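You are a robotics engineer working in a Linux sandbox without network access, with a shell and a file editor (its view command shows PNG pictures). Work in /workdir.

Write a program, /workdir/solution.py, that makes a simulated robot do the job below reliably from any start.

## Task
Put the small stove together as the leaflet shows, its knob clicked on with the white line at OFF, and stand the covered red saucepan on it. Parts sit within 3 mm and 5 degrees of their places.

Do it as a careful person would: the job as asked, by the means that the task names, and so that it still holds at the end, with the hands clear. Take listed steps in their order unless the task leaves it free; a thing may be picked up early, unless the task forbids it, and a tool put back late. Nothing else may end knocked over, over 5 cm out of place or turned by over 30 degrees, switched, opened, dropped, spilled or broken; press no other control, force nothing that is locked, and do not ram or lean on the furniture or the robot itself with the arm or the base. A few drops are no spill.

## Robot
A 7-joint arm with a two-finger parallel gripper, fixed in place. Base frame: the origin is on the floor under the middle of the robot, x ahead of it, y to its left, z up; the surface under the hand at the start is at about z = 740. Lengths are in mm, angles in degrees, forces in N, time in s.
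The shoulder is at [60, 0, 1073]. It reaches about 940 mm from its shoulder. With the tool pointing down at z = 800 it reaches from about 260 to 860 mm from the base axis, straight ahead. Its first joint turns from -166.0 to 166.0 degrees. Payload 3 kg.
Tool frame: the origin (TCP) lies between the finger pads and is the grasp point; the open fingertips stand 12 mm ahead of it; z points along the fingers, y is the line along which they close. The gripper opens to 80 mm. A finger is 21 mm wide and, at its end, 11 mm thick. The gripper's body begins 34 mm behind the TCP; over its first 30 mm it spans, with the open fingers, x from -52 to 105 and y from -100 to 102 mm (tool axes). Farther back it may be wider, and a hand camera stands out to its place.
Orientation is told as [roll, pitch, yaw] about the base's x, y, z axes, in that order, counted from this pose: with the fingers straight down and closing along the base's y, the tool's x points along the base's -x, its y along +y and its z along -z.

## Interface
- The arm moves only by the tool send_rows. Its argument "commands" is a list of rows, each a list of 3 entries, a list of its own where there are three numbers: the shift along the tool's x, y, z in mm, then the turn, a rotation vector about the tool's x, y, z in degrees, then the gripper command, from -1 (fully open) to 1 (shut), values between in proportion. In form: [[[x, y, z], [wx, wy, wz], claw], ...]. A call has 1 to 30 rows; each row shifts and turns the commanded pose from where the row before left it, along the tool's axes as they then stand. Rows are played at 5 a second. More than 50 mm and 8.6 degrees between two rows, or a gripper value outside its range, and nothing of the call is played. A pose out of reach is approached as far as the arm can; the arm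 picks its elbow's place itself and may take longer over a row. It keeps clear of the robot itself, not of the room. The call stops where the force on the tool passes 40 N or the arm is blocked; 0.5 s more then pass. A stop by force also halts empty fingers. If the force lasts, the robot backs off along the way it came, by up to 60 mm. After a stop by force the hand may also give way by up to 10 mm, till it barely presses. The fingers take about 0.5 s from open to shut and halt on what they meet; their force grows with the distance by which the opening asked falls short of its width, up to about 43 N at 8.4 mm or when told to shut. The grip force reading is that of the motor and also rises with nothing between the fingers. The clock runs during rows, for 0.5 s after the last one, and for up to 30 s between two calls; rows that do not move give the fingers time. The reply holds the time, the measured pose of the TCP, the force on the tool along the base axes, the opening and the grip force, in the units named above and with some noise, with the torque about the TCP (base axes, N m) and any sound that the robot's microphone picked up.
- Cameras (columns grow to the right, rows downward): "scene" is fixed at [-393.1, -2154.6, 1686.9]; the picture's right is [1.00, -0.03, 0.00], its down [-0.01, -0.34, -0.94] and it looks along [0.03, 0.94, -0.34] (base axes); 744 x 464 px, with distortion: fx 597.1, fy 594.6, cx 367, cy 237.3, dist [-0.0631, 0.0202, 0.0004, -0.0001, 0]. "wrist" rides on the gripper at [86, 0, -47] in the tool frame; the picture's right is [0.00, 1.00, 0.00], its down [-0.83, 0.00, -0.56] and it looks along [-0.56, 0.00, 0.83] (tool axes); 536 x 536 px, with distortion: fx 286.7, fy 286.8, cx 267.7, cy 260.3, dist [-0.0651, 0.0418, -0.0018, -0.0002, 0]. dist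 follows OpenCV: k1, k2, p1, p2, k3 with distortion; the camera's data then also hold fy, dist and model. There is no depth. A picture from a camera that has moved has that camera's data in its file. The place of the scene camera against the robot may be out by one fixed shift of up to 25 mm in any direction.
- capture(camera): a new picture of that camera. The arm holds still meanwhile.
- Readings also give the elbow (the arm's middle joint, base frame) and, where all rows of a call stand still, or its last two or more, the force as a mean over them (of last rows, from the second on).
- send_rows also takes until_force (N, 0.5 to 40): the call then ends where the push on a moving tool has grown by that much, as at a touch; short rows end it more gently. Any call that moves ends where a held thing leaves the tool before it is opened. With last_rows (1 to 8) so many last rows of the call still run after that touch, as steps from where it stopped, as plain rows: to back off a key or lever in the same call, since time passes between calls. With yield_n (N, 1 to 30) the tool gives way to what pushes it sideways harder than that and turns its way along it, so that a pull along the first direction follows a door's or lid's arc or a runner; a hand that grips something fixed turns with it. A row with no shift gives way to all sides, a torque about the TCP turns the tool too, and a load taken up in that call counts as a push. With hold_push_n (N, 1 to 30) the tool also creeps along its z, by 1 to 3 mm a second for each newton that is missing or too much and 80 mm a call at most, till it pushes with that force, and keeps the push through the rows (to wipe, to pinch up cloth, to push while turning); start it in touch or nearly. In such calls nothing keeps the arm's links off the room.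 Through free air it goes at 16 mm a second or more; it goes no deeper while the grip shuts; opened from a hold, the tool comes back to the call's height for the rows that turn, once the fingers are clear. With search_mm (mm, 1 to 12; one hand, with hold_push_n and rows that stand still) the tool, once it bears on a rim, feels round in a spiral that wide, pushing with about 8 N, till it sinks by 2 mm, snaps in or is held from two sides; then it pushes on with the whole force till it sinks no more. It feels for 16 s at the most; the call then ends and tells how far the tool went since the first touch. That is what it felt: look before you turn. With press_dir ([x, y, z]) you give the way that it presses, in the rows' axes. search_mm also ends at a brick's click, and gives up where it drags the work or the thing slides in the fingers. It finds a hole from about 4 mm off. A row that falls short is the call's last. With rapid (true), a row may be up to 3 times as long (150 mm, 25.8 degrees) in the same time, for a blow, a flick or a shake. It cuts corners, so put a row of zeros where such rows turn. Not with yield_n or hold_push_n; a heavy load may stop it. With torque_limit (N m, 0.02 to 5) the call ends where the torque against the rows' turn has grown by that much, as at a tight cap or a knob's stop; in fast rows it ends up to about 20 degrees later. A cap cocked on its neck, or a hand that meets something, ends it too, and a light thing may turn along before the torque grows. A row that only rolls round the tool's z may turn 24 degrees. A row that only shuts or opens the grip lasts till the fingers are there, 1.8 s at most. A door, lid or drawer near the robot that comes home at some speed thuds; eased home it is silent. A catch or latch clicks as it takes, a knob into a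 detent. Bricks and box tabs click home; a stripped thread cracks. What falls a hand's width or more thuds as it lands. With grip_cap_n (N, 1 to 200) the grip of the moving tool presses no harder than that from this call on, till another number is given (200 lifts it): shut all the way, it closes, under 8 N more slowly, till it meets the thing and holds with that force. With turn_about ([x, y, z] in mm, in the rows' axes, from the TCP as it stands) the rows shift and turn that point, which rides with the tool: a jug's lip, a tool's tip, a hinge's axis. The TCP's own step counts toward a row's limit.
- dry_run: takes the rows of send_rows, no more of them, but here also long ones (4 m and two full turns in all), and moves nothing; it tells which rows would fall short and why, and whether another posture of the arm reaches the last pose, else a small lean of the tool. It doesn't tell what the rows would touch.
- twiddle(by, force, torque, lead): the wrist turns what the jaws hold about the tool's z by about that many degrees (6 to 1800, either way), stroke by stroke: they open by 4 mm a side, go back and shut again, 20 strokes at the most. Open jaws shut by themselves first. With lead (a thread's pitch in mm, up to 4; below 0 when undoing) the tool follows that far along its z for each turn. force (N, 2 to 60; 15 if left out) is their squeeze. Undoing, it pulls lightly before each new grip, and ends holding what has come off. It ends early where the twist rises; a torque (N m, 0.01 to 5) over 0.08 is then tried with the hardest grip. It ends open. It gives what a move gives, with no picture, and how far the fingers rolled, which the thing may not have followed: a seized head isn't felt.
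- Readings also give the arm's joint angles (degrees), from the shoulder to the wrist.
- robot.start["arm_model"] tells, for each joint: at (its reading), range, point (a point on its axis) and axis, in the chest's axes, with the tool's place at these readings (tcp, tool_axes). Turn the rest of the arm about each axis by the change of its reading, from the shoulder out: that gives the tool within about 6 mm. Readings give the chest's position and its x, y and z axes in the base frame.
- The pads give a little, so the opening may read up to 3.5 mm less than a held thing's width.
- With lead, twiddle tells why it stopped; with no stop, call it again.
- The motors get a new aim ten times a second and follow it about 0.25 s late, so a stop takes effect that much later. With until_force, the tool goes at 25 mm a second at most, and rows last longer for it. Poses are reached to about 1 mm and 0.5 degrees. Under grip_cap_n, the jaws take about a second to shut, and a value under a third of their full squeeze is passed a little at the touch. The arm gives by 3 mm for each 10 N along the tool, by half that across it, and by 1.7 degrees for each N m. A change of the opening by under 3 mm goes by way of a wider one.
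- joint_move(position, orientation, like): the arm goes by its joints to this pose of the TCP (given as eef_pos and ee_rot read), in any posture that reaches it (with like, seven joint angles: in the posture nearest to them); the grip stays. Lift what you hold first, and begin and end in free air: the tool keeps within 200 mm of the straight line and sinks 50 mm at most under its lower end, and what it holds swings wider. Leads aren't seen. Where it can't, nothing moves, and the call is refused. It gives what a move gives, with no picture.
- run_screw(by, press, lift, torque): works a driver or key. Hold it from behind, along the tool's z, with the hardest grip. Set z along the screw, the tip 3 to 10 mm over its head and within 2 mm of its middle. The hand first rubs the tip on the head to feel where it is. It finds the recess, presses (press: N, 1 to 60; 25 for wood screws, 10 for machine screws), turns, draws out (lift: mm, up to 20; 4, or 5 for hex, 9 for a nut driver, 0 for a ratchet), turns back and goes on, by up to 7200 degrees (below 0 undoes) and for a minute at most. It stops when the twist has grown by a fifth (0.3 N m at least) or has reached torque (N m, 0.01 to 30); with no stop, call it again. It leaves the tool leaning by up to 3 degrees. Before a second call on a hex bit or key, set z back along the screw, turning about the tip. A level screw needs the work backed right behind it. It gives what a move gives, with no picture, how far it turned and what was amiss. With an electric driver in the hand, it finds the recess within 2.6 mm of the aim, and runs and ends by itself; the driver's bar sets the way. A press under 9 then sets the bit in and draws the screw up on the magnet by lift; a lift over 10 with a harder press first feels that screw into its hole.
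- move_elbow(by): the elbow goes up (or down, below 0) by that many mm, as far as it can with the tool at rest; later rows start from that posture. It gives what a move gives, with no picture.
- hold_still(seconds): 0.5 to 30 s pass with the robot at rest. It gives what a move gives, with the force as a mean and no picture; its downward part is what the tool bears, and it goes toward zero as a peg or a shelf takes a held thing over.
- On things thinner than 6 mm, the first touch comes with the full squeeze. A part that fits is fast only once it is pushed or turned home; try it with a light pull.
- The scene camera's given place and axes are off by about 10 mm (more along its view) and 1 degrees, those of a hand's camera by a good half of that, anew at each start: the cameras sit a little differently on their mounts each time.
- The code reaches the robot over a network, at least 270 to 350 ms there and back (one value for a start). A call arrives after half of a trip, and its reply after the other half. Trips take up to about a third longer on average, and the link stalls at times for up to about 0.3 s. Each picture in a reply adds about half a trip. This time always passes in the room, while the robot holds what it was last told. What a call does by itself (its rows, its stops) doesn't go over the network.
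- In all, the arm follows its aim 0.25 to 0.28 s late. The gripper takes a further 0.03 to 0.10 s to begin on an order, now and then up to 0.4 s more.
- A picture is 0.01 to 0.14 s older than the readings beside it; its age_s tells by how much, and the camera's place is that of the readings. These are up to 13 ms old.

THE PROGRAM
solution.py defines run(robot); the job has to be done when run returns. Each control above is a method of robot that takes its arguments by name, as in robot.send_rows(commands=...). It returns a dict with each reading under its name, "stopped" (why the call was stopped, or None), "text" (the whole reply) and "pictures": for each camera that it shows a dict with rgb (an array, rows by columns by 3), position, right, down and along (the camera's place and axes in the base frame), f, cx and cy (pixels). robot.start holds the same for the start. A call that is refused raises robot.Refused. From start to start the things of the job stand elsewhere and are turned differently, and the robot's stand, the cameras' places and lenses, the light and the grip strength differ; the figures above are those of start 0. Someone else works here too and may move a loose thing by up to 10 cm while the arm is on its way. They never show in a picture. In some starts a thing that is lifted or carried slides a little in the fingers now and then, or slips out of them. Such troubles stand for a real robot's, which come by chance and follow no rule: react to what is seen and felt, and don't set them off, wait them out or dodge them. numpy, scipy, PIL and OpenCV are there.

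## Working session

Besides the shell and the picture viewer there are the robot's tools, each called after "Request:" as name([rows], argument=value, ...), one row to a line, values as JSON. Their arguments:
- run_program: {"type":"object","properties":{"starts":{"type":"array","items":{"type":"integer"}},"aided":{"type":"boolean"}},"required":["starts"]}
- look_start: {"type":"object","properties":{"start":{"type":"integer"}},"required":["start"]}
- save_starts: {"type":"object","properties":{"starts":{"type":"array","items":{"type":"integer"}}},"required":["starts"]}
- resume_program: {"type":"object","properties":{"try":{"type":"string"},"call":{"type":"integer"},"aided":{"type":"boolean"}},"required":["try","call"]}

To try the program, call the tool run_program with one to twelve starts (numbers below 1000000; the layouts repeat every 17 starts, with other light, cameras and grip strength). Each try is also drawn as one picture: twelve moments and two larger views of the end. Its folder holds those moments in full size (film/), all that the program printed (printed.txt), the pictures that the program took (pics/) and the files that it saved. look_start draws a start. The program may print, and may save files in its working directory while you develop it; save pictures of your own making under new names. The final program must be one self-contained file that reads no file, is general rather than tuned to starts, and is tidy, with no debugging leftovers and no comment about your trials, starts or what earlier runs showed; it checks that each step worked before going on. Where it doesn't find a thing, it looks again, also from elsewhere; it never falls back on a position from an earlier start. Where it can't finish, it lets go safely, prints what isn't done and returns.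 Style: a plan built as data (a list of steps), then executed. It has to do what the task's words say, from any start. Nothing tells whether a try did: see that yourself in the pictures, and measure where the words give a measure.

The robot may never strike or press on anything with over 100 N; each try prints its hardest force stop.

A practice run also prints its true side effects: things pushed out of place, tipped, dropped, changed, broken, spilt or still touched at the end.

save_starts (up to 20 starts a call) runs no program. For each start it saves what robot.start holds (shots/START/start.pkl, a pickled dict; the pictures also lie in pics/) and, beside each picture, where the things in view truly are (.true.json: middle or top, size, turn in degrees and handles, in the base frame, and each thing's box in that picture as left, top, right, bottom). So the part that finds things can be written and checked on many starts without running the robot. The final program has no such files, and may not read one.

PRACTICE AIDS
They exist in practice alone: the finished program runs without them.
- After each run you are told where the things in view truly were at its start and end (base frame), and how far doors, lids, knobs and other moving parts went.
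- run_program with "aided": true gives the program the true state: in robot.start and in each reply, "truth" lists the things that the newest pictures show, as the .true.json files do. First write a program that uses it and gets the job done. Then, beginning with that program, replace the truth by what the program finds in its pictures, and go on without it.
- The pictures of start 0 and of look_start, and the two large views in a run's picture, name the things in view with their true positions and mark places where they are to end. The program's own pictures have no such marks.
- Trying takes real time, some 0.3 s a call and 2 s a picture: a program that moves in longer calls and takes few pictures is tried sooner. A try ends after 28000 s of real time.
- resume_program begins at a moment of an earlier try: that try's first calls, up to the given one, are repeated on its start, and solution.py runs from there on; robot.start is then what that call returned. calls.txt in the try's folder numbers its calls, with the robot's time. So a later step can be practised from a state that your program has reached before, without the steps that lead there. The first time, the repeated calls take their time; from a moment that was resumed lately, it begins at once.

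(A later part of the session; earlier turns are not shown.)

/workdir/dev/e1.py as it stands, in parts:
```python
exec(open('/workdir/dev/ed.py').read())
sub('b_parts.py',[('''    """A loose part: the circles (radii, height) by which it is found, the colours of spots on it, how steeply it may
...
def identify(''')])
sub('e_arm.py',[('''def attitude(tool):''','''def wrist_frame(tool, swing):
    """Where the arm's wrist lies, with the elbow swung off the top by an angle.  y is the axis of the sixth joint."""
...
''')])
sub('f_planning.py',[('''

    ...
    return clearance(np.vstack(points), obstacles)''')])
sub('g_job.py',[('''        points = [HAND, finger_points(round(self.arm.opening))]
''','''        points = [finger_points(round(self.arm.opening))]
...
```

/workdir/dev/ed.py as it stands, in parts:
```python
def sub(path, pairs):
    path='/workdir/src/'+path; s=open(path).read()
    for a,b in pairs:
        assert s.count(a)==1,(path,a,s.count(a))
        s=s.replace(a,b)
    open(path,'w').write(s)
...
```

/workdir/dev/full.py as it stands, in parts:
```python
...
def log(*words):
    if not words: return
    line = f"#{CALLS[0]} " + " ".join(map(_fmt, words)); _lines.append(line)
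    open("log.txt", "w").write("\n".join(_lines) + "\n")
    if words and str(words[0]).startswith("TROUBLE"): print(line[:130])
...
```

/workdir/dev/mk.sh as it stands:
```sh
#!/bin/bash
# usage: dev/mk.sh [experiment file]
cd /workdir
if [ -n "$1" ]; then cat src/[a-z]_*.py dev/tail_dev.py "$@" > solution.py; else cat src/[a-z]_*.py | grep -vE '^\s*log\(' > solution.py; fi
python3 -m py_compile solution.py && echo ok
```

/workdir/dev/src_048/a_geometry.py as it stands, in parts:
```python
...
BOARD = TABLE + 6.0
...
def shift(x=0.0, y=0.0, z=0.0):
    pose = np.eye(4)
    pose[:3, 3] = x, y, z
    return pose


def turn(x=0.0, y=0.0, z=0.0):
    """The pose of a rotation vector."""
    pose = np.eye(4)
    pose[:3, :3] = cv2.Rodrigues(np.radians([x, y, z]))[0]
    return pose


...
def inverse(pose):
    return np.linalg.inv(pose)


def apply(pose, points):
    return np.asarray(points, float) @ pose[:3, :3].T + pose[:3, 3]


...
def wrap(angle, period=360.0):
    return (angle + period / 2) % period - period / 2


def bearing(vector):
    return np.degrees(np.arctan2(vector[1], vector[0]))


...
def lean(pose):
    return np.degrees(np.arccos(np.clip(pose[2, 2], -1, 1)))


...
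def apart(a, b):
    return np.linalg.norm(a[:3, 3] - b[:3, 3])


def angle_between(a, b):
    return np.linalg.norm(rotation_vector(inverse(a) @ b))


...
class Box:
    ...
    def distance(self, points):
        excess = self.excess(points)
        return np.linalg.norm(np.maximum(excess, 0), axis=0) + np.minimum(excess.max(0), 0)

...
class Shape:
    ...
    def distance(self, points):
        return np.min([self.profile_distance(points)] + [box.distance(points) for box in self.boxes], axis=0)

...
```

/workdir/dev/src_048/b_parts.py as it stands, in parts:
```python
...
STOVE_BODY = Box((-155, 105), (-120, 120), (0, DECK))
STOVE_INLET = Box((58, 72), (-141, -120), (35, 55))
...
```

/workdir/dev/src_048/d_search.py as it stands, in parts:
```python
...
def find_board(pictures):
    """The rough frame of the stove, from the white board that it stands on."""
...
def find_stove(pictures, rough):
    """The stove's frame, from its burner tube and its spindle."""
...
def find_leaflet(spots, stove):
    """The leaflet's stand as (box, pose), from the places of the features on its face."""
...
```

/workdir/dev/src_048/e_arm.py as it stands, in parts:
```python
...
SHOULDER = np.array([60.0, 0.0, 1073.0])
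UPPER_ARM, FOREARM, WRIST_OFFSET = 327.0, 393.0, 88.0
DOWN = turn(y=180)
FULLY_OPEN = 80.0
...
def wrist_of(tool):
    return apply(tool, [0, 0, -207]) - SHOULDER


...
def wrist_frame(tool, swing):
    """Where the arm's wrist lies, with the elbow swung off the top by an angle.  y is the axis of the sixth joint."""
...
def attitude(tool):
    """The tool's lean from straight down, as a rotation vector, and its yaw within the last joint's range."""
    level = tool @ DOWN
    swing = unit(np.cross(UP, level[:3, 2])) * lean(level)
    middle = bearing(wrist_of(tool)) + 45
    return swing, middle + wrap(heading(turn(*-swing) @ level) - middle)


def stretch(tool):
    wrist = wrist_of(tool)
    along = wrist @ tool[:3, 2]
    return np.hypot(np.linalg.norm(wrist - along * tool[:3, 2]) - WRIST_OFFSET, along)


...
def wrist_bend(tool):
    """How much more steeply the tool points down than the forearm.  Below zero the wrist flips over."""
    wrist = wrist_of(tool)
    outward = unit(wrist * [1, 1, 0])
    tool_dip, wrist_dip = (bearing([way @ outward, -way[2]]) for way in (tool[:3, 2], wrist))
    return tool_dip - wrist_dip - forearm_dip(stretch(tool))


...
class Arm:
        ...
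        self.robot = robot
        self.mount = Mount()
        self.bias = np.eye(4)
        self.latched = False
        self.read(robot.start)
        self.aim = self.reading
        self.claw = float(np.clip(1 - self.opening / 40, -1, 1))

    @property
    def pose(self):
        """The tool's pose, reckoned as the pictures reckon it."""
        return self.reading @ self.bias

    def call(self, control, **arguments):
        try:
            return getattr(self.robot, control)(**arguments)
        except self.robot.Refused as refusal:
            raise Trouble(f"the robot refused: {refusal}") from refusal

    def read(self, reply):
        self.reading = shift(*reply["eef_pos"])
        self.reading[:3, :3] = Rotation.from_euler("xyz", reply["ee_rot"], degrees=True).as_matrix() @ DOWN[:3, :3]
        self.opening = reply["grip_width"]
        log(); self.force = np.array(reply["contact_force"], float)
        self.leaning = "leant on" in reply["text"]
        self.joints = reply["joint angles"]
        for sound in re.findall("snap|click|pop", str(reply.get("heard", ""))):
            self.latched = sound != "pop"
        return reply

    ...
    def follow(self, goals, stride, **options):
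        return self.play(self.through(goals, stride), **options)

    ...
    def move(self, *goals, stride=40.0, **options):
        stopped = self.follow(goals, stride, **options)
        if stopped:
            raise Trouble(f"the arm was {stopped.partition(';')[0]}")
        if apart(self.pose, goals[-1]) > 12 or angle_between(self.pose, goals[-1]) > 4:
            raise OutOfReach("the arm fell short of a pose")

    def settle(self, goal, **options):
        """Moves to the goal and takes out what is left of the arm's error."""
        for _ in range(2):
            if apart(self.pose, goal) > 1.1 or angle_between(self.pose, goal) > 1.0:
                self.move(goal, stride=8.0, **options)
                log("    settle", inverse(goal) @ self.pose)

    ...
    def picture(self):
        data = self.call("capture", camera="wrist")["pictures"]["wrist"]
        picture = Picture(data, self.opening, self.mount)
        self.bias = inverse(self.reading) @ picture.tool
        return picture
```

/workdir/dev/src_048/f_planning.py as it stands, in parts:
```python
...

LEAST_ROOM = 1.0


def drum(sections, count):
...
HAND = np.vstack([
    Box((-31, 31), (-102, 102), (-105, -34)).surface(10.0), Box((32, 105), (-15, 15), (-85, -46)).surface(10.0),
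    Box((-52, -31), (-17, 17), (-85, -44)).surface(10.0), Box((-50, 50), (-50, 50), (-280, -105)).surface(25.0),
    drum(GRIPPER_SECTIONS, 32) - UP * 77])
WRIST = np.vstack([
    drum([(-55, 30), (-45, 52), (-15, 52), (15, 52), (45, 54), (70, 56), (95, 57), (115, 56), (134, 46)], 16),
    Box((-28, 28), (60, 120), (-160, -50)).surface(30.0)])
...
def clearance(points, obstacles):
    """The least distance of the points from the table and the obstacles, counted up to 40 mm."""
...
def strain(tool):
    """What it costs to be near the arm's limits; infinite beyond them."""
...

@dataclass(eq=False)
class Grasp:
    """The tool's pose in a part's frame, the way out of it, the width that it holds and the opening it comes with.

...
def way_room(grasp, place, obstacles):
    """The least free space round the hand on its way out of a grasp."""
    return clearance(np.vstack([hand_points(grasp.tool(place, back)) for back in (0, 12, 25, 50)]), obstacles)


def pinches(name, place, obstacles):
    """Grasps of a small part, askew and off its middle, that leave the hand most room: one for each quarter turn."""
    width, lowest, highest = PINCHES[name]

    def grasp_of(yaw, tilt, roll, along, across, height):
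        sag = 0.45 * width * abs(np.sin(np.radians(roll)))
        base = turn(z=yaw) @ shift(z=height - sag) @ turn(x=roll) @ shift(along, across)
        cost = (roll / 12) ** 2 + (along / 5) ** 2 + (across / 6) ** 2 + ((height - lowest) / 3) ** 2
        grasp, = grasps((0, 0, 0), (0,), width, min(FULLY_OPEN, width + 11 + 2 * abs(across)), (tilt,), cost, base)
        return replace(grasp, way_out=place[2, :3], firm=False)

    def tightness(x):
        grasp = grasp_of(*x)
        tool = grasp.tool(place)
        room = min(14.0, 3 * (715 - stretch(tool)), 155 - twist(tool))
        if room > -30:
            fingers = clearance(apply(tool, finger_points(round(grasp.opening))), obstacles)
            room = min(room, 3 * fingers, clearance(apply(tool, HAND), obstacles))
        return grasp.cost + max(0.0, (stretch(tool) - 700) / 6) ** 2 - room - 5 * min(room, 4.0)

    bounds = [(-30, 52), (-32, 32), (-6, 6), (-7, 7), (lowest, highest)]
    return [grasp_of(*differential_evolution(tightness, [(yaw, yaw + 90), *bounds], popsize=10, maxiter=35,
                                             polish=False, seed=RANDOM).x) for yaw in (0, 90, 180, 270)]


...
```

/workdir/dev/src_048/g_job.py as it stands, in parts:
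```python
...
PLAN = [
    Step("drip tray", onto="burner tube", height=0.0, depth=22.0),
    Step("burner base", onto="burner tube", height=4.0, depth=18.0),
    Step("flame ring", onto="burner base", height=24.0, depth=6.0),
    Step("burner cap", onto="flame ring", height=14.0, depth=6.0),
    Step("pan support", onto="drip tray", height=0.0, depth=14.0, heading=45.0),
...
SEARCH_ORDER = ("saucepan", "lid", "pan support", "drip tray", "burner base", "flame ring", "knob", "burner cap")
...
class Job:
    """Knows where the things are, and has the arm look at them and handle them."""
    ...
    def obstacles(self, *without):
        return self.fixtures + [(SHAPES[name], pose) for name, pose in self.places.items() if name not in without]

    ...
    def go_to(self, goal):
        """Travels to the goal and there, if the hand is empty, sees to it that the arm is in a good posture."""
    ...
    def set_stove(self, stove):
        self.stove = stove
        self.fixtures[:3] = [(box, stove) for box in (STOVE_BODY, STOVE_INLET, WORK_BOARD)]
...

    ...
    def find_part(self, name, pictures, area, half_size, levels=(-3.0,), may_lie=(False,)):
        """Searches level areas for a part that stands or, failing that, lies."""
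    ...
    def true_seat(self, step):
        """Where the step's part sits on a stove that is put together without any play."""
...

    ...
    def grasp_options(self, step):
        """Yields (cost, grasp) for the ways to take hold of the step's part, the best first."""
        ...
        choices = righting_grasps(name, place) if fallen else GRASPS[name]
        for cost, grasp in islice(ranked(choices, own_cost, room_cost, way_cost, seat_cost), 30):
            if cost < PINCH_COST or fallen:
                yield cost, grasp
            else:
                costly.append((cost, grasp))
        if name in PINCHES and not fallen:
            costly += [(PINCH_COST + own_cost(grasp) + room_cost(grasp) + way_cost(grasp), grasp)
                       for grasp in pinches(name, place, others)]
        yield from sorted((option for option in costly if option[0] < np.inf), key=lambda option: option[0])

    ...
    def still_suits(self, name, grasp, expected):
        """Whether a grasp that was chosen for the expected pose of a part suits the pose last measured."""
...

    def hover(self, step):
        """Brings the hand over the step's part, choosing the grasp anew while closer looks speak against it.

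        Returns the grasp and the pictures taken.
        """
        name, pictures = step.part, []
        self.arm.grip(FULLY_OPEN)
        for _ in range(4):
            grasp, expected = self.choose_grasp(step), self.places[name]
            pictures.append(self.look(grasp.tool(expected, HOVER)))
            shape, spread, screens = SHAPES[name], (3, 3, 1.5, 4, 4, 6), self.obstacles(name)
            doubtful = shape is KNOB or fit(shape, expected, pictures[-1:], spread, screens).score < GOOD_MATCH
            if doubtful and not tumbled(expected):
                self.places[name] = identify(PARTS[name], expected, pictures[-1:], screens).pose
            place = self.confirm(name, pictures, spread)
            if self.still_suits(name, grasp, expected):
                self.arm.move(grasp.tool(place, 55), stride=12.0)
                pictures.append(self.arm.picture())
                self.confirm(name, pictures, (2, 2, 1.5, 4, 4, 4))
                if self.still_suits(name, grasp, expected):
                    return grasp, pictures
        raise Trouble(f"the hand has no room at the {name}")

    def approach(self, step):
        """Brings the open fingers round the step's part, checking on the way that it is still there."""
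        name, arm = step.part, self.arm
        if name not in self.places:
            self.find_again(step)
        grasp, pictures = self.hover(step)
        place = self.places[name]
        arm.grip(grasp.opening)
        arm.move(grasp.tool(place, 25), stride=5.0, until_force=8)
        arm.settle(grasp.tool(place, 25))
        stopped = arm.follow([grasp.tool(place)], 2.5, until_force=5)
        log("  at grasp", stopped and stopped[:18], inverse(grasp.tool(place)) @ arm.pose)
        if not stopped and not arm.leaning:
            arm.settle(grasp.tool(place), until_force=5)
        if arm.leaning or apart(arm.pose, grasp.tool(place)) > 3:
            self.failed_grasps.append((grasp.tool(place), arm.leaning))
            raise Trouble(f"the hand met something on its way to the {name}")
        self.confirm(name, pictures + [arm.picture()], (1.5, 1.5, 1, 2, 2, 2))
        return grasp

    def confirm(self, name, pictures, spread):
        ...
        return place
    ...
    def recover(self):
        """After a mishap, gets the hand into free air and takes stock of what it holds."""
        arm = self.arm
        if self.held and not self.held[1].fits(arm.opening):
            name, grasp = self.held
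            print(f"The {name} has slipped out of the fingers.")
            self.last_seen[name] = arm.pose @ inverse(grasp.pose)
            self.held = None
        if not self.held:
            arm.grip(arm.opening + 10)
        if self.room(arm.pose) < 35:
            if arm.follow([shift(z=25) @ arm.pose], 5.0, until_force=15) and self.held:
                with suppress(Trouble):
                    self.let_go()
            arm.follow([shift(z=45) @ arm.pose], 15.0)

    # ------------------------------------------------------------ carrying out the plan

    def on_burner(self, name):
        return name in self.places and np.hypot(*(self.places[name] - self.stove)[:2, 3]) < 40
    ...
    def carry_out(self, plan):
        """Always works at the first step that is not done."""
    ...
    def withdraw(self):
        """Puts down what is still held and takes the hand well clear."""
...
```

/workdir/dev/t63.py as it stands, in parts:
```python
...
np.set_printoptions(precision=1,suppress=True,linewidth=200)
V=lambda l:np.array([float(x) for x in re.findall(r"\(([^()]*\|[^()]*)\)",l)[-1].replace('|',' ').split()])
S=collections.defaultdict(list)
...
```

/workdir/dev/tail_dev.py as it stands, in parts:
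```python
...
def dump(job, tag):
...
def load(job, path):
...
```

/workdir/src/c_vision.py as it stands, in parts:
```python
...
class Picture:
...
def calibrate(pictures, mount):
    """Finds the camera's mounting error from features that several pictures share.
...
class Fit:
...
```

View /workdir/pics/a.png

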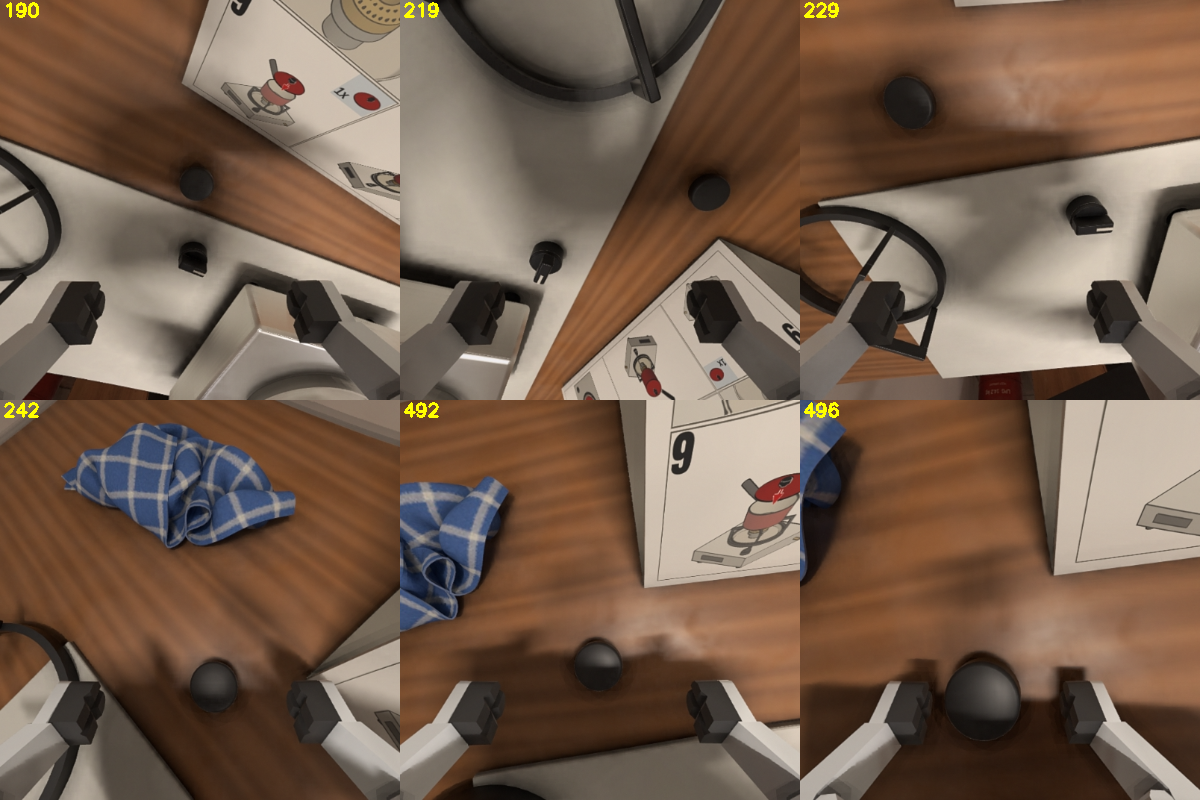

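```bash
cd /workdir; cat > solution.py <<'E'
def run(robot):
    print(robot.start["text"][:1100])
E
sed -n '280,290p;306,316p;417,426p' runs/049_start1711/calls.txt | tr '\n' ';'
```

```text
280 634.9 s send_rows;281 635.3 s capture;282 637.1 s send_rows;283 639.3 s send_rows;284 640.6 s send_rows;285 642.7 s send_rows;286 644.9 s send_rows;287 646.2 s send_rows;288 646.6 s dry_run;289 653.2 s send_rows;290 653.6 s capture;306 712.3 s capture;307 715.8 s send_rows;308 716.1 s capture;309 717.8 s send_rows;310 719.8 s send_rows;311 722.7 s send_rows;312 724.0 s send_rows;313 726.1 s send_rows;314 728.2 s send_rows;315 729.5 s send_rows;316 729.9 s dry_run;417 926.3 s capture;418 929.8 s send_rows;419 930.1 s capture;420 931.9 s send_rows;421 934.2 s send_rows;422 935.5 s send_rows;423 936.8 s send_rows;424 938.9 s send_rows;425 941.0 s send_rows;426 942.1 s send_rows;
```

Request:
resume_program(try="runs/049_start1711", call=212)

```text
start 1711: the program ran to its end; ended at 425 s after 0 calls; force stops 0; side effects: ts body is still touched; picture: runs/050_start1711/film.png
truly, at the start (base frame, mm): small steel stove middle [383.0, 453.0, 794.0], turned -43.0 degrees; drip tray middle [173.0, 555.0, 753.0], turned -47.0 degrees; burner base middle [715.0, 186.0, 759.0], turned -25.0 degrees; brass flame ring middle [752.0, 307.0, 756.0], turned 72.0 degrees; burner cap middle [362.0, 760.0, 748.0], turned -138.0 degrees; small pan support middle [132.0, 807.0, 778.0], turned 46.0 degrees; red saucepan middle [520.0, 208.0, 787.0], turned -43.0 degrees; red saucepan lid middle [584.0, 349.0, 764.0], turned 133.0 degrees; stove knob middle [328.0, 681.0, 760.0], turned -138.0 degrees
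truly, at the end (base frame, mm): small steel stove middle [383.0, 452.0, 794.0], turned -43.0 degrees; drip tray middle [391.0, 478.0, 828.0], turned -106.0 degrees; burner base middle [392.0, 477.0, 840.0], turned 22.0 degrees; brass flame ring middle [393.0, 478.0, 859.0], turned 90.0 degrees; small pan support middle [132.0, 807.0, 778.0], turned 46.0 degrees; red saucepan middle [520.0, 208.0, 787.0], turned -43.0 degrees; red saucepan lid middle [584.0, 349.0, 764.0], turned 133.0 degrees; blue tea towel middle [276.0, 1025.0, 758.0]; leaflet middle [589.0, 748.0, 873.0], turned -50.0 degrees; white work board middle [372.0, 456.0, 743.0], turned -43.0 degrees
time: 425.2
eef_pos: [316.7, 844.9, 779.6]
ee_rot: [-15.6, 51.6, -101.8]
contact_force: [-0.9, 0.7, 1.3]
mean force: [-0.19, 0.11, 0.03]
moment: [-0.02, 0.0, -0.03]
grip_width: 59.1
gripper_force: 0.1
joint angles: [48.5, 94.7, 55.0, 45.8, -33.2, 11.0, -206.3]
elbow: [217.6, 277.7, 998.5]
joints allow a turn about the tool's z of: [360.0, -10.0]
the wrist leant on something, up to 7 N
chest position: [-0.3, -0.3, 1072.9]
chest axes: [[1.0, 0.0, 0.0002], [0.0, 1.0, 0.0001], [-0.0002, -0.0001, 1.0]]
hardest press of base, trunk or arm so far: 41 N
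stops so far: 1
```

```bash
cd /workdir; dev/mk.sh; cat > dev/t65.py <<'E'
import sys,pickle; sys.path.insert(0,'/workdir')
from solution import *
np.set_printoptions(precision=1,suppress=True,linewidth=200)
st=pickle.load(open('shots/0/start.pkl','rb')); M=st['arm_model']
J=M['joints'] if 'joints' in M else M
def fk(q):
    T=shift(*st['chest position']); out=[]
    for j,a in zip(J,q):
        p,ax=np.array(j['point'],float),np.array(j['axis'],float)
        out.append((apply(T,p),T[:3,:3]@ax))
        T=T@shift(*p)@turn(*ax*(a-j['at']))@shift(*-p)
    tool=shift(*M['tcp']); tool[:3,:3]=np.array(M['tool_axes']).T
    return out,T@tool
def true_wrist(q):
    o,tool=fk(q); (p5,a5),(p6,a6)=o[4],o[5]
    t=np.linalg.lstsq(np.c_[a5,-a6],p6-p5,rcond=None)[0]; c=p5+a5*t[0]
    return c,a5,a6,tool
if __name__=='__main__':
    q=[48.5,94.7,55.0,45.8,-33.2,11.0,-206.3]
    c,a5,a6,tool=true_wrist(q); print(tool[:3,3],'centre',c,'a5',a5*100,'a6',a6*100)
    stove=shift(383,453,BOARD)@turn(z=47)@shift(25,10)
    obs=[(STOVE_BODY,stove)]
    for s in (-60,-50,-40,-25,0,25,40,50,60):
        f=wrist_frame(tool,s); print(s,f[:3,3],f[:3,1]*100,f[:3,2]*100,round(clearance(apply(f,WRIST),obs),1))
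    print('hand',clearance(apply(tool,HAND),obs),'stretch',stretch(tool),'bend',wrist_bend(tool))
E
python3 dev/t65.py
```

```text
okTraceback (most recent call last):
  File "/workdir/dev/t65.py", line 20, in <module>
    c,a5,a6,tool=true_wrist(q); print(tool[:3,3],'centre',c,'a5',a5*100,'a6',a6*100)
                 ~~~~~~~~~~^^^
  File "/workdir/dev/t65.py", line 15, in true_wrist
    o,tool=fk(q); (p5,a5),(p6,a6)=o[4],o[5]
           ~~^^^
  File "/workdir/dev/t65.py", line 9, in fk
    p,ax=np.array(j['point'],float),np.array(j['axis'],float)
                  ~^^^^^^^^^
TypeError: string indices must be integers, not 'str'
```

```bash
cd /workdir; python3 -c "
import pickle; print(str(pickle.load(open('shots/0/start.pkl','rb'))['arm_model'])[:1300])"; grep -l arm_model dev/*.py
```

```text
{'at': [27.11, -36.29, -3.89, 148.49, -2.49, 67.76, 24.89], 'range': [[-164.0, 164.0], [-99.0, 99.0], [-164.0, 164.0], [6.0, 174.0], [-164.0, 164.0], [-33.0, 179.0], [-209.0, 119.0]], 'point': [[60.0, 0.0, 0.0], [60.0, 0.0, 0.0], [-106.5, -85.2, 254.7], [-44.9, -60.0, 303.4], [307.3, 99.7, 234.4], [307.3, 99.7, 234.4], [387.1, 136.7, 127.4]], 'axis': [[0.0, 0.0, 1.0], [-0.4558, 0.8901, 0.0], [-0.5268, -0.2697, 0.8061], [-0.406, 0.913, 0.0402], [0.8394, 0.39, -0.3785], [-0.4213, 0.9069, 0.0], [-0.0001, 0.0, -1.0]], 'slides': [False, False, False, False, False, False, False], 'tcp': [387.1, 136.7, 27.4], 'tool_axes': [[-1.0, -0.0005, 0.0001], [-0.0006, 1.0, 0.0], [-0.0001, 0.0, -1.0]]}
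dev/t19.py
dev/t65.py
```

```bash
cd /workdir; sed -i "s/^J=.*/J=[dict(at=a,point=p,axis=x) for a,p,x in zip(M['at'],M['point'],M['axis'])]/" dev/t65.py; python3 dev/t65.py
```

```text
[317. 845. 780.] centre [291.1 632.3 848.5] a5 [ -0.2  88.4 -46.7] a6 [-82.8  26.1  49.7]
-60 [253.6 663.3 896.6] [-18.3  57.5  79.7] [ 52.4  74.3 -41.6] 40.0
-50 [252.8 666.5 900.9] [-12.2  58.6  80.1] [ 48.1  74.1 -46.9] 40.0
-40 [252.1 671.5 907.6] [-2.7 59.9 80. ] [ 42.2  73.3 -53.4] 40.0
-25 [252.2 675.2 912.6] [ 4.3 60.5 79.5] [ 33.2  74.2 -58.2] 40.0
0 [252.8 679.4 918.1] [12.1 60.8 78.5] [ 22.6  75.3 -61.8] 40.0
25 [252.2 670.6 906.4] [-4.5 59.7 80.1] [ 13.1  79.8 -58.8] 40.0
40 [263.1 648.2 874.8] [-48.2  48.4  73. ] [  2.3  84.  -54.2] 40.0
50 [283.3 635.1 853.7] [-76.1  32.   56.4] [ -0.9  86.4 -50.3] 13.1
60 [307.  628.6 840.7] [-92.3  14.3  35.8] [ -2.7  90.2 -43. ] -11.1
hand 19.028501654817433 stretch 706.9245388783968 bend 5.87440841556338
```

```bash
cd /workdir; cat > dev/t66.py <<'E'
import sys,pickle,glob,json,time; sys.path.insert(0,'/workdir')
import solution
from solution import *
np.set_printoptions(precision=1,suppress=True,linewidth=200)
class R: start=pickle.load(open('shots/0/start.pkl','rb')); Refused=Exception
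def scene():
    job=Job(R); 
    try: d=pickle.load(open('dev/s1711.pkl','rb'))
    except FileNotFoundError:
        P=[]
        for f in sorted(glob.glob('runs/049_start1711/pics/*_wrist.json'))[1:12]:
            d=json.load(open(f)); d['rgb']=cv2.imread(f[:-4]+'png')[...,::-1]; P.append(Picture(d,80,job.arm.mount))
        rough=find_board(P[:3]); feats=calibrate(P,job.arm.mount); job.set_stove(find_stove(P,rough)); job.fixtures.append(find_leaflet(feats,job.stove))
        for n in SEARCH_ORDER: job.find_part(n,P,job.stove,(270,600))
        d=(job.stove,[(f[0].low,f[0].high,f[1]) for f in job.fixtures[3:]],job.places); pickle.dump(d,open('dev/s1711.pkl','wb'))
    job.fixtures=[]; job.set_stove(d[0]); job.fixtures+=[(Box(*zip(a,b)),p) for a,b,p in d[1]]; job.places=dict(d[2])
    for s in PLAN[:3]: job.places[s.part]=job.true_seat(s)
    job.places['knob']=shift(120,582,746)
    job.places['burner cap']=shift(319,837,740)
    return job
def q7(tool,swing=0):
    a6=tool[:3,:3].T@wrist_frame(tool,swing)[:3,1]
    return wrap(np.degrees(np.arctan2(a6[0],a6[1]))+45)-45
if __name__=='__main__':
    job=scene(); step=PLAN[3]; place=job.places[step.part]; others=job.obstacles(step.part)
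    t=shift(387.1,136.7,1100)@DOWN; print('check',q7(t))
    for k in range(3):
        t0=time.time()
        for c,g in islice(job.grasp_options(step),5):
            t=g.tool(place); print(round(c,1),g.firm,t[:3,2]*100,t[:3,0]*100,'stretch',round(stretch(t)),'twist',round(attitude(t)[1]-bearing(wrist_of(t))-45),'q7',[round(q7(t,s)) for s in (-25,0,25,50)],'bend',round(wrist_bend(t)),'room',round(way_room(g,place,others),1))
        print(round(time.time()-t0),'s')
E
python3 dev/t66.py
```

```text
check 22.680782172816834
42.9 False [ 44.5  42.5 -78.8] [68.7 40.2 60.5] stretch 712 twist 91 q7 [-123, -109, -100, -99] bend 26 room 6.2
48.4 False [-12.5  77.5 -61.9] [15.1 63.2 76. ] stretch 703 twist 152 q7 [95, 90, 101, -211] bend 6 room 2.5
56.1 False [ 21.1  44.6 -87. ] [-60.4 -64.  -47.5] stretch 713 twist -70 q7 [17, 31, 43, 50] bend 32 room 3.1
11 s
33.7 False [ -1.8  72.1 -69.3] [14.3 68.8 71.1] stretch 704 twist 149 q7 [104, 104, -219, -172] bend 10 room 6.2
46.8 False [-12.6  77.9 -61.4] [15.3 62.7 76.4] stretch 702 twist 152 q7 [95, 88, 97, -211] bend 5 room 2.8
54.8 False [ 21.8  44.4 -86.9] [-60.2 -64.  -47.8] stretch 713 twist -70 q7 [18, 31, 43, 50] bend 32 room 3.3
12 s
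43.7 False [ 44.1  43.8 -78.3] [68.6 39.8 60.9] stretch 712 twist 91 q7 [-123, -108, -99, -99] bend 25 room 5.6
47.3 False [-12.5  76.7 -62.9] [15.  64.2 75.2] stretch 703 twist 152 q7 [97, 92, 105, -209] bend 7 room 2.7
58.5 False [ 20.4  45.2 -86.8] [-52.8 -69.6 -48.7] stretch 713 twist -64 q7 [10, 24, 36, 44] bend 32 room 2.7
11 s
```

```bash
cd /workdir; cat > dev/t67.py <<'E'
exec(open('/workdir/dev/t66.py').read().split("if __name__")[0])
import re
rows=[]
for f in sorted(glob.glob('runs/04[0-8]*/arm.txt')):
    for l in open(f):
        m=re.match(r'#(\d+) \d+r \[([^\]]*)\] \[([^\]]*)\].* q\[([^\]]*)\]',l)
        if not m: continue
        p,e,q=([float(x) for x in m[i].split(',')] for i in (2,3,4))
        if p[2]>850: continue
        t=shift(*p); t[:3,:3]=Rotation.from_euler('xyz',e,degrees=True).as_matrix()@DOWN[:3,:3]
        tl=lean(t@DOWN)
        if tl<25: continue
        yb=-(attitude(t)[1]-bearing(wrist_of(t))-45)-45
        pred=[q7(t,s) for s in (-25,0,25)]
        d=np.array([wrap(x-q[6]) for x in pred])
        out=0 if d.min()<0<d.max() else abs(d).min()
        rows.append((f.split('/')[1],int(m[1]),tl,wrist_bend(t),q[6],yb-q[6],d[1],out,q[2],q[5],'leant' in l))
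print(len(rows))
A=np.array([r[2:] for r in rows],float)
for lo,hi in ((-40,-10),(-10,0),(0,10),(10,20),(20,40),(40,180)):
    s=(A[:,1]>=lo)&(A[:,1]<hi)
    if s.any(): print(lo,hi,s.sum(),'yaw-based err',np.percentile(abs(A[s,3]),[50,90,100]),'exact err',np.percentile(abs(A[s,4]),[50,90,100]),'outside the swings',np.percentile(A[s,5],[50,90,100]),'leant',int(A[s,8].sum()))
seen=set()
for r in sorted(rows,key=lambda r:-r[7]):
    if r[0] not in seen and len(seen)<10: seen.add(r[0]); print(r[:2],np.array(r[2:],float))
E
python3 dev/t67.py
```

```text
308
0 10 10 yaw-based err [14.9 17.1 17.1] exact err [76.2 78.2 78.4] outside the swings [0.  0.1 0.5] leant 0
10 20 13 yaw-based err [37.6 38.1 38.4] exact err [23.  69.1 70.3] outside the swings [0.  5.3 6.6] leant 0
20 40 67 yaw-based err [20.1 41.3 45.5] exact err [28.4 33.5 34.7] outside the swings [ 6.5 12.1 12.6] leant 18
40 180 218 yaw-based err [19.6 29.7 33.4] exact err [ 5.2 10.8 13.3] outside the swings [0. 0. 0.] leant 0
('044_start105', 300) [  30.3   27.2 -171.4  -23.1  -34.7   12.6   56.7   37.4    0. ]
('045_start117', 138) [  46.2   10.3 -188.5   -7.1  -66.4    6.6   33.3    9.1    0. ]
('044_start106', 272) [  29.9   20.  -132.9  -36.5  -24.     0.2   37.    31.     0. ]
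('043_start51', 135) [30.1 76.9 -0.5 -0.6 -0.4  0.   0.9 80.1  0. ]
('044_start104', 291) [29.7 84.1  7.4 -7.8 -7.7  0.  20.4 88.4  0. ]
('044_start107', 269) [ 32.8  54.4 -28.  -20.6  -3.7   0.   17.4  64.9   0. ]
('045_start114', 175) [ 30.5  70.1 -32.6 -10.9  -1.6   0.    4.4  74.6   0. ]
('045_start115', 225) [ 29.7  52.2 -38.2 -22.1  -3.2   0.    8.7  60.6   0. ]
('046_start119', 131) [30.2 77.   4.3 -5.3 -5.1  0.  12.5 80.7  0. ]
('046_start121', 168) [30.  84.8  7.5 -7.9 -7.8  0.  20.9 89.4  0. ]
```

```bash
cd /workdir; sed -i "/job.places\['knob'\]=/d" dev/t66.py; cat > dev/t68.py <<'E'
exec(open('/workdir/dev/t66.py').read().split("if __name__")[0])
import re
sys.path.insert(0,'/workdir/dev'); import t65
def actual(tool,q): return tool@shift(z=-207)@turn(z=-q[6])@shift(x=WRIST_OFFSET)@turn(y=-q[5])
q=[48.5,94.7,55.0,45.8,-33.2,11.0,-206.3]
c,a5,a6,tool=t65.true_wrist(q); f=actual(tool,q); print(c,a5*100,a6*100); print(f[:3,3],f[:3,2]*100,f[:3,1]*100)
job=scene(); print('1711 room',clearance(apply(f,WRIST),job.obstacles()))
P=apply(f,WRIST); d=STOVE_BODY.distance(apply(inverse(job.stove),P)); print('nearest model point',WRIST[d.argmin()],d.min())
corner=apply(job.stove,[105,120,75]); print('stove corner in wrist frame',apply(inverse(f),corner))
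V=lambda l:(lambda v:shift(*v[:3])@turn(*v[3:]))([float(x) for x in re.findall(r"\(([^()]*\|[^()]*)\)",l)[-1].replace('|',' ').split()])
rows=[]
for fn in sorted(glob.glob('runs/04[0-8]*/arm.txt')):
    L=[l for l in open(fn.replace('arm.txt','log.txt')) if ' stove (' in l]
    if not L: continue
    stove=V(L[0]); obs=[(STOVE_BODY,stove),(STOVE_INLET,stove)]; S=STOVE_BODY
    for l in open(fn):
        m=re.match(r'#(\d+) \d+r \[([^\]]*)\] \[([^\]]*)\].* q\[([^\]]*)\]',l)
        if not m: continue
        p,e,q=([float(x) for x in m[i].split(',')] for i in (2,3,4))
        if p[2]>860: continue
        t=shift(*p); t[:3,:3]=Rotation.from_euler('xyz',e,degrees=True).as_matrix()@DOWN[:3,:3]
        r=clearance(apply(actual(t,q),WRIST),obs)
        if r<30 or 'leant' in l: rows.append((fn.split('/')[1],int(m[1]),round(r,1),'leant' in l,p[2],q[5],q[6]))
best={}
for r in rows: 
    k=(r[0],r[3])
    best.setdefault(k,[]).append(r[2])
for k,v in best.items(): print(k,len(v),min(v),max(v))
step=PLAN[3]; place=job.places[step.part]; others=job.obstacles(step.part)
for k in range(2):
    for c,g in islice(job.grasp_options(step),5):
        t=g.tool(place); print(round(c,1),g.firm,t[:3,2]*100,t[:3,0]*100,'stretch',round(stretch(t)),'bend',round(wrist_bend(t)),'room',round(way_room(g,place,others),1))
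    print()
E
python3 dev/t68.py
```

```text
[291.1 632.3 848.5] [ -0.2  88.4 -46.7] [-82.8  26.1  49.7]
[291.1 632.3 848.5] [ -0.2  88.4 -46.7] [-82.8  26.1  49.7]
1711 room 4.888066269570712
nearest model point [ 11.5 -55.  -27.7] 4.888066269570712
stove corner in wrist frame [-29.  -82.8  16.1]Traceback (most recent call last):
  File "/workdir/dev/t68.py", line 13, in <module>
    L=[l for l in open(fn.replace('arm.txt','log.txt')) if ' stove (' in l]
                  ~~~~^^^^^^^^^^^^^^^^^^^^^^^^^^^^^^^^^
FileNotFoundError: [Errno 2] No such file or directory: 'runs/040_start34/log.txt'
```

```bash
cd /workdir; sed -i "s|^    L=\[l for l in open(fn.replace|    if not glob.glob(fn.replace('arm.txt','log.txt')): continue\n&|" dev/t68.py; python3 dev/t68.py | tail -n +6
```

```text
('044_start105', True) 18 19.9 40.0
46.6 False [-12.5  77.9 -61.5] [15.5 62.7 76.3] stretch 702 bend 5 room 2.8
48.9 False [ 40.8  45.5 -79.1] [67.7 43.1 59.7] stretch 712 bend 25 room 3.4
56.6 False [ 20.8  45.1 -86.8] [-61.2 -63.3 -47.5] stretch 714 bend 32 room 3.2

46.8 False [-13.3  75.8 -63.8] [15.2 65.2 74.3] stretch 703 bend 8 room 2.9
48.9 False [ 42.8  46.9 -77.3] [66.8 41.2 62. ] stretch 712 bend 23 room 3.3
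57.5 False [ 22.7  44.  -86.9] [-61.1 -63.  -47.9] stretch 714 bend 32 room 2.9
```

```bash
cd /workdir; cp -r src dev/src_049; python3 - <<'E'
exec(open('dev/ed.py').read())
sub('e_arm.py',[
('''UPPER_ARM, FOREARM, WRIST_OFFSET = 327.0, 393.0, 88.0
''','''UPPER_ARM, FOREARM, WRIST_OFFSET, HAND_LENGTH = 327.0, 393.0, 88.0, 207.0
'''),
('''apply(tool, [0, 0, -207])''','''apply(tool, [0, 0, -HAND_LENGTH])'''),
('''    def call(self, control, **arguments):
''','''    @property
    def wrist(self):
        """Where the wrist lies in the tool frame, by the joints' readings."""
        return shift(z=-HAND_LENGTH) @ turn(z=-self.joints[6]) @ shift(x=WRIST_OFFSET) @ turn(y=-self.joints[5])

    def call(self, control, **arguments):
'''),
('''        self.leaning = "leant on" in reply["text"]
''','''        self.leaning = "leant on" in reply["text"] or "was blocked" in reply["text"]
'''),
('''            if apart(self.pose, goal) > 1.1 or angle_between(self.pose, goal) > 1.0:
''','''            if not self.leaning and (apart(self.pose, goal) > 1.1 or angle_between(self.pose, goal) > 1.0):
'''),
])
sub('f_planning.py',[
('''LEAST_ROOM = 1.0
''','''LEAST_ROOM = 1.0
WRIST_ROOM = 8.0
'''),
('''@dataclass(eq=False)
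class Grasp:
''','''def discouragement(tool, failures):
    """What it costs to come near the (tool pose, whether the arm itself was in the way) of grasps that failed."""
    cost = 0.0
    for failed, obstructed in failures:
        if np.linalg.norm(wrist_of(tool) - wrist_of(failed)) < 25:
            cost += 100.0 if obstructed else 1.5
        if apart(tool, failed) < 15 and angle_between(tool, failed) < 25:
            cost += 3.0
    return cost


@dataclass(eq=False)
class Grasp:
'''),
('''def pinches(name, place, obstacles):''','''def pinches(name, place, obstacles, failures):'''),
('''        return grasp.cost + max(0.0, (stretch(tool) - 700) / 6) ** 2 - room - 5 * min(room, 4.0)
''','''        effort = grasp.cost + max(0.0, (stretch(tool) - 700) / 6) ** 2 + discouragement(tool, failures)
        return effort - room - 5 * min(room, 4.0)
'''),
])
sub('g_job.py',[
('''            tool = grasp.tool(place)
            failures = sum(3.0 * (apart(tool, failed) < 15 and angle_between(tool, failed) < 25)
                           + (25.0 if leant else 1.5) * (np.linalg.norm(wrist_of(tool) - wrist_of(failed)) < 25)
                           for failed, leant in self.failed_grasps)
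            return grasp.cost + strain(tool) + failures
''','''            return grasp.cost + strain(grasp.tool(place)) + discouragement(grasp.tool(place), self.failed_grasps)
'''),
('''pinches(name, place, others)]''','''pinches(name, place, others, self.failed_grasps)]'''),
('''                self.confirm(name, pictures, (2, 2, 1.5, 4, 4, 4))
                if self.still_suits(name, grasp, expected):
                    return grasp, pictures
''','''                tool = grasp.tool(self.confirm(name, pictures, (2, 2, 1.5, 4, 4, 4)))
                log("  wrist room", round(clearance(apply(tool @ self.arm.wrist, WRIST), screens), 1))
                if clearance(apply(tool @ self.arm.wrist, WRIST), screens) < WRIST_ROOM:
                    self.failed_grasps.append((tool, True))
                elif self.still_suits(name, grasp, expected):
                    return grasp, pictures
'''),
('''        arm.move(grasp.tool(place, 25), stride=5.0, until_force=8)
        arm.settle(grasp.tool(place, 25))
        stopped = arm.follow([grasp.tool(place)], 2.5, until_force=5)
        log("  at grasp", stopped and stopped[:18], inverse(grasp.tool(place)) @ arm.pose)
        if not stopped and not arm.leaning:
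            arm.settle(grasp.tool(place), until_force=5)
''','''        with suppress(Trouble):
            for back, stride, force in ((25, 5.0, 8), (0, 2.5, 5)):
                if not arm.leaning:
                    arm.move(grasp.tool(place, back), stride=stride, until_force=force)
                    arm.settle(grasp.tool(place, back), until_force=force)
        log("  at grasp", arm.leaning, inverse(grasp.tool(place)) @ arm.pose)
'''),
])
E
dev/mk.sh dev/full.py; cat runs/04[4-8]*/arm.txt | grep -c "blocked"
```

```text
ok
0
```

Request:
run_program(starts=[1711,105], aided=true)

```text
start 1711: the program ran to its end; ended at 631 s after 336 calls; force stops 0; side effects: none; picture: runs/051_start1711/film.png
truly, at the start (base frame, mm): small steel stove middle [383.0, 453.0, 794.0], turned -43.0 degrees; drip tray middle [173.0, 555.0, 753.0], turned -47.0 degrees; burner base middle [715.0, 186.0, 759.0], turned -25.0 degrees; brass flame ring middle [752.0, 307.0, 756.0], turned 72.0 degrees; burner cap middle [362.0, 760.0, 748.0], turned -138.0 degrees; small pan support middle [132.0, 807.0, 778.0], turned 46.0 degrees; red saucepan middle [520.0, 208.0, 787.0], turned -43.0 degrees; red saucepan lid middle [584.0, 349.0, 764.0], turned 133.0 degrees; stove knob middle [328.0, 681.0, 760.0], turned -138.0 degrees
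truly, at the end (base frame, mm): small steel stove middle [382.0, 453.0, 794.0], turned -43.0 degrees; drip tray middle [391.0, 478.0, 828.0], turned -106.0 degrees; burner base middle [392.0, 478.0, 840.0], turned 22.0 degrees; brass flame ring middle [393.0, 477.0, 859.0], turned 104.0 degrees; small pan support middle [391.0, 478.0, 853.0], turned 47.0 degrees; red saucepan middle [366.0, 529.0, 926.0], turned 117.0 degrees; red saucepan lid middle [393.0, 478.0, 967.0], turned -119.0 degrees; stove knob middle [368.0, 332.0, 837.0], turned -43.0 degrees; white work board middle [372.0, 456.0, 743.0], turned -43.0 degrees
The stove is put together and the covered saucepan stands on it.
cpu 117
tray 0.7/0 | base 0.3/0 | ring 1.7/0 | cap 1.1/0 | support 0.7/0/0d | knob 0.3/0/0d | saucepan 0.2/0/0d | lid 1.3/0

start 105: the program ran to its end; ended at 908 s after 456 calls; force stops 0; side effects: none; picture: runs/051_start105/film.png
truly, at the start (base frame, mm): small steel stove middle [482.0, 429.0, 794.0], turned -46.0 degrees; drip tray middle [254.0, 540.0, 753.0], turned 134.0 degrees; burner base middle [799.0, 156.0, 760.0], turned -143.0 degrees; brass flame ring middle [712.0, 481.0, 753.0], turned 126.0 degrees; burner cap middle [187.0, 624.0, 754.0], turned -40.0 degrees; small pan support middle [335.0, 757.0, 778.0], turned 138.0 degrees; red saucepan middle [608.0, 179.0, 787.0], turned -46.0 degrees; red saucepan lid middle [737.0, 326.0, 764.0], turned -144.0 degrees
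truly, at the end (base frame, mm): small steel stove middle [482.0, 429.0, 794.0], turned -46.0 degrees; drip tray middle [492.0, 455.0, 828.0], turned 89.0 degrees; burner base middle [494.0, 454.0, 840.0], turned 156.0 degrees; brass flame ring middle [493.0, 454.0, 859.0], turned 5.0 degrees; small pan support middle [493.0, 455.0, 853.0], turned 135.0 degrees; red saucepan middle [470.0, 506.0, 926.0], turned 114.0 degrees; red saucepan lid middle [493.0, 454.0, 967.0], turned -130.0 degrees; stove knob middle [462.0, 309.0, 837.0], turned -46.0 degrees; white work board middle [471.0, 433.0, 743.0], turned -46.0 degrees
Setback: the arm was stopped in row 1: the held thing left the tool.
The knob has slipped out of the fingers.
The stove is put together and the covered saucepan stands on it.
cpu 196
tray 1.8/0 | base 1.1/0 | ring 0.4/0 | cap 0.6/0 | support 1.4/0/1d | knob 0.5/0/0d | saucepan 0.3/0/0d | lid 0.4/0
```

```bash
cd /workdir; grep -h "wrist room" runs/051_*/log.txt | awk '{printf "%s ", $4}'; echo; rm dev/s1711.pkl; sed -i 's/job.places); pickle.dump/job.places,job.arm.mount.error); pickle.dump/' dev/t66.py; dev/mk.sh >/dev/null; python3 -c "
exec(open('dev/t66.py').read().split('if __name__')[0]); j=scene(); print(j.stove[:3,3], list(j.places))"
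cat > dev/x51.py <<'E'
def _run(robot):
    job = Job(robot); d = pickle.load(open('/workdir/dev/s1711.pkl', 'rb'))
    job.set_stove(d[0]); job.fixtures += [(Box(*zip(a, b)), p) for a, b, p in d[1]]; job.places = dict(d[2]); job.arm.mount.error = d[3]
    for s in PLAN[:3]: job.places[s.part] = job.true_seat(s)
    job.places['burner cap'] = shift(319, 837, 740)
    job.arm.picture()
    try: job.carry_out(PLAN[:4])
    except Trouble as t: print("Stopped", t)
    job.withdraw()
E
dev/mk.sh dev/full.py dev/x51.py
```

```text
40.0 40.0 31.7 40.0 40.0 40.0 36.7 40.0 40.0 40.0 39.7 40.0 40.0 40.0 40.0 40.0 40.0 40.0 30.4 
[392.3 477.5 746. ] ['burner tube', 'spindle', 'saucepan', 'lid', 'pan support', 'drip tray', 'burner base', 'flame ring', 'knob', 'burner cap']
ok
```

Request:
resume_program(try="runs/049_start1711", call=198)

```text
start 1711: the program ran to its end; ended at 613 s after 100 calls; force stops 0; side effects: none; picture: runs/052_start1711/film.png
truly, at the start (base frame, mm): small steel stove middle [383.0, 453.0, 794.0], turned -43.0 degrees; drip tray middle [173.0, 555.0, 753.0], turned -47.0 degrees; burner base middle [715.0, 186.0, 759.0], turned -25.0 degrees; brass flame ring middle [752.0, 307.0, 756.0], turned 72.0 degrees; burner cap middle [362.0, 760.0, 748.0], turned -138.0 degrees; small pan support middle [132.0, 807.0, 778.0], turned 46.0 degrees; red saucepan middle [520.0, 208.0, 787.0], turned -43.0 degrees; red saucepan lid middle [584.0, 349.0, 764.0], turned 133.0 degrees; stove knob middle [328.0, 681.0, 760.0], turned -138.0 degrees
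truly, at the end (base frame, mm): small steel stove middle [383.0, 453.0, 794.0], turned -43.0 degrees; drip tray middle [391.0, 478.0, 828.0], turned -106.0 degrees; burner base middle [392.0, 477.0, 840.0], turned 22.0 degrees; brass flame ring middle [393.0, 478.0, 859.0], turned 90.0 degrees; burner cap middle [393.0, 478.0, 871.0], turned 59.0 degrees; small pan support middle [132.0, 807.0, 778.0], turned 46.0 degrees; red saucepan middle [520.0, 208.0, 787.0], turned -43.0 degrees; red saucepan lid middle [584.0, 349.0, 764.0], turned 133.0 degrees; stove knob middle [328.0, 681.0, 760.0], turned -138.0 degrees; white work board middle [372.0, 456.0, 743.0], turned -43.0 degrees; leaflet middle [589.0, 748.0, 873.0], turned -50.0 degrees
Setback: the burner cap is not where it was.
cpu 83
```

```bash
cd /workdir; grep -vE "remeasure|held|settle" runs/052_start1711/log.txt | cut -c1-130 | head -40; grep -cE "leant|blocked" runs/052_start1711/arm.txt
```

```text
#1 STEP burner cap 1
#3 grasp burner cap 33.38 (327.6 831.9 762.9|34.2 41.2 -92.2) 32.4 False
#5   measure burner cap last only [s0.06 c0.00 n48] (-0.1 0.1 0.0|0.0 -0.0 -0.0)
#5 SETBACK the burner cap is not where it was
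#11   unwound [39.2, -19.4, 5.9, 131.9, 1.7, 67.1, -1.2]
#19 STEP burner cap 2
#29 found burner cap [s0.78 c0.98 n93] (186.1 214.9 -4.2|-0.0 0.0 -47.1)
#42 closely burner cap 4 [s0.58 c1.00 n240] 0 1.1 upright [s0.58 c1.00 n240] 1.1
#44 grasp burner cap 3.79 (361.7 760.5 760.8|9.6 6.7 -109.7) 32.4 True
#46   measure burner cap 1 [s0.58 c1.00 n52] (0.0 -0.0 -0.1|0.3 0.0 0.0) 0.3
#48   measure burner cap 2 [s0.49 c1.00 n130] (-0.2 -0.4 -0.4|-0.3 -0.0 -0.0) 0.0
#48   wrist room 40.0
#51   at grasp False (-0.0 0.9 -0.1|0.1 0.1 0.3)
#52   measure burner cap 3 [s0.55 c1.00 n253] (-0.2 0.5 1.5|0.4 0.8 -0.0) 0.9
#53   gripped 30.9 [-0.4 0.5 -0.2] (0.2 0.2 -0.3|-0.0 0.0 0.0)
#57 aside burner cap (247.0 446.0 821.0|-0.0 -0.0 -132.9) 0 10
#61   down stopped in row 22: [-0.3 -0.1 0.2] (-0.7 1.1 1.6|-0.0 0.1 -0.1)
#68   measure burner cap 2 [s0.87 c0.98 n133] (-0.6 -0.6 -1.6|0.0 -0.1 -0.0) 0.0
#68 STEP burner cap 3
#70 grasp burner cap 0.65 (248.2 446.7 840.6|0.0 -0.0 137.0) 32.4 True
#72   measure burner cap 1 [s0.95 c0.96 n56] (0.4 0.4 0.2|-0.2 0.3 -0.0) 0.3
#74   measure burner cap 2 [s0.94 c0.98 n141] (0.1 0.3 0.8|0.2 -0.2 0.0) 0.1
#74   wrist room 40.0
#77   at grasp False (0.7 -0.2 0.6|0.1 -0.3 0.0)
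#78   measure burner cap 3 [s0.92 c0.99 n269] (-0.0 0.3 0.3|0.9 0.1 0.0) 1.0
#79   gripped 30.4 [-0.1 0.3 -1.0] (-0.7 -0.0 -0.2|-0.0 0.4 -0.1)
#92   down stopped in row 11: [0.3 0.2 1.2] (-0.4 0.6 1.8|0.2 0.2 0.1)
#99   measure burner cap 2 [s0.78 c1.00 n144] (-0.1 0.0 -0.3|-0.2 -0.2 -0.0) 0.0
#99   seated (0.3 -0.6 1.5|0.0 0.0 150.1)
0
```

```bash
cd /workdir; cat > dev/x52.py <<'E'
def _run(robot):
    global identify
    job = Job(robot); d = pickle.load(open('/workdir/dev/s1711.pkl', 'rb'))
    job.set_stove(d[0]); job.fixtures += [(Box(*zip(a, b)), p) for a, b, p in d[1]]; job.places = dict(d[2]); job.arm.mount.error = d[3]
    for s in PLAN[:3]: job.places[s.part] = job.true_seat(s)
    job.arm.picture()
    identify = lambda part, guess, *a: Fit(guess)
    Job.confirm = lambda self, name, *a: self.places[name]
    for spot in ((319, 837), (319, 837), (319, 837), (310, 845), (335, 822)):
        job.places['burner cap'] = shift(*spot, 740); job.failed_grasps = []
        for k in range(3):
            try:
                g = job.approach(PLAN[3])
                log("REACHED", spot, "actual wrist room", round(clearance(apply(job.arm.pose @ job.arm.wrist, WRIST), job.obstacles()), 1), job.arm.joints)
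                job.arm.move(g.tool(job.places['burner cap'], 25), stride=5.0); job.arm.move(g.tool(job.places['burner cap'], 130))
                break
            except Trouble as t:
                log("TROUBLE", t); job.recover()
        job.go_to(shift(300, 500, 1100) @ turn(z=40) @ DOWN)
    job.withdraw()
E
dev/mk.sh dev/full.py dev/x52.py
```

```text
ok
```

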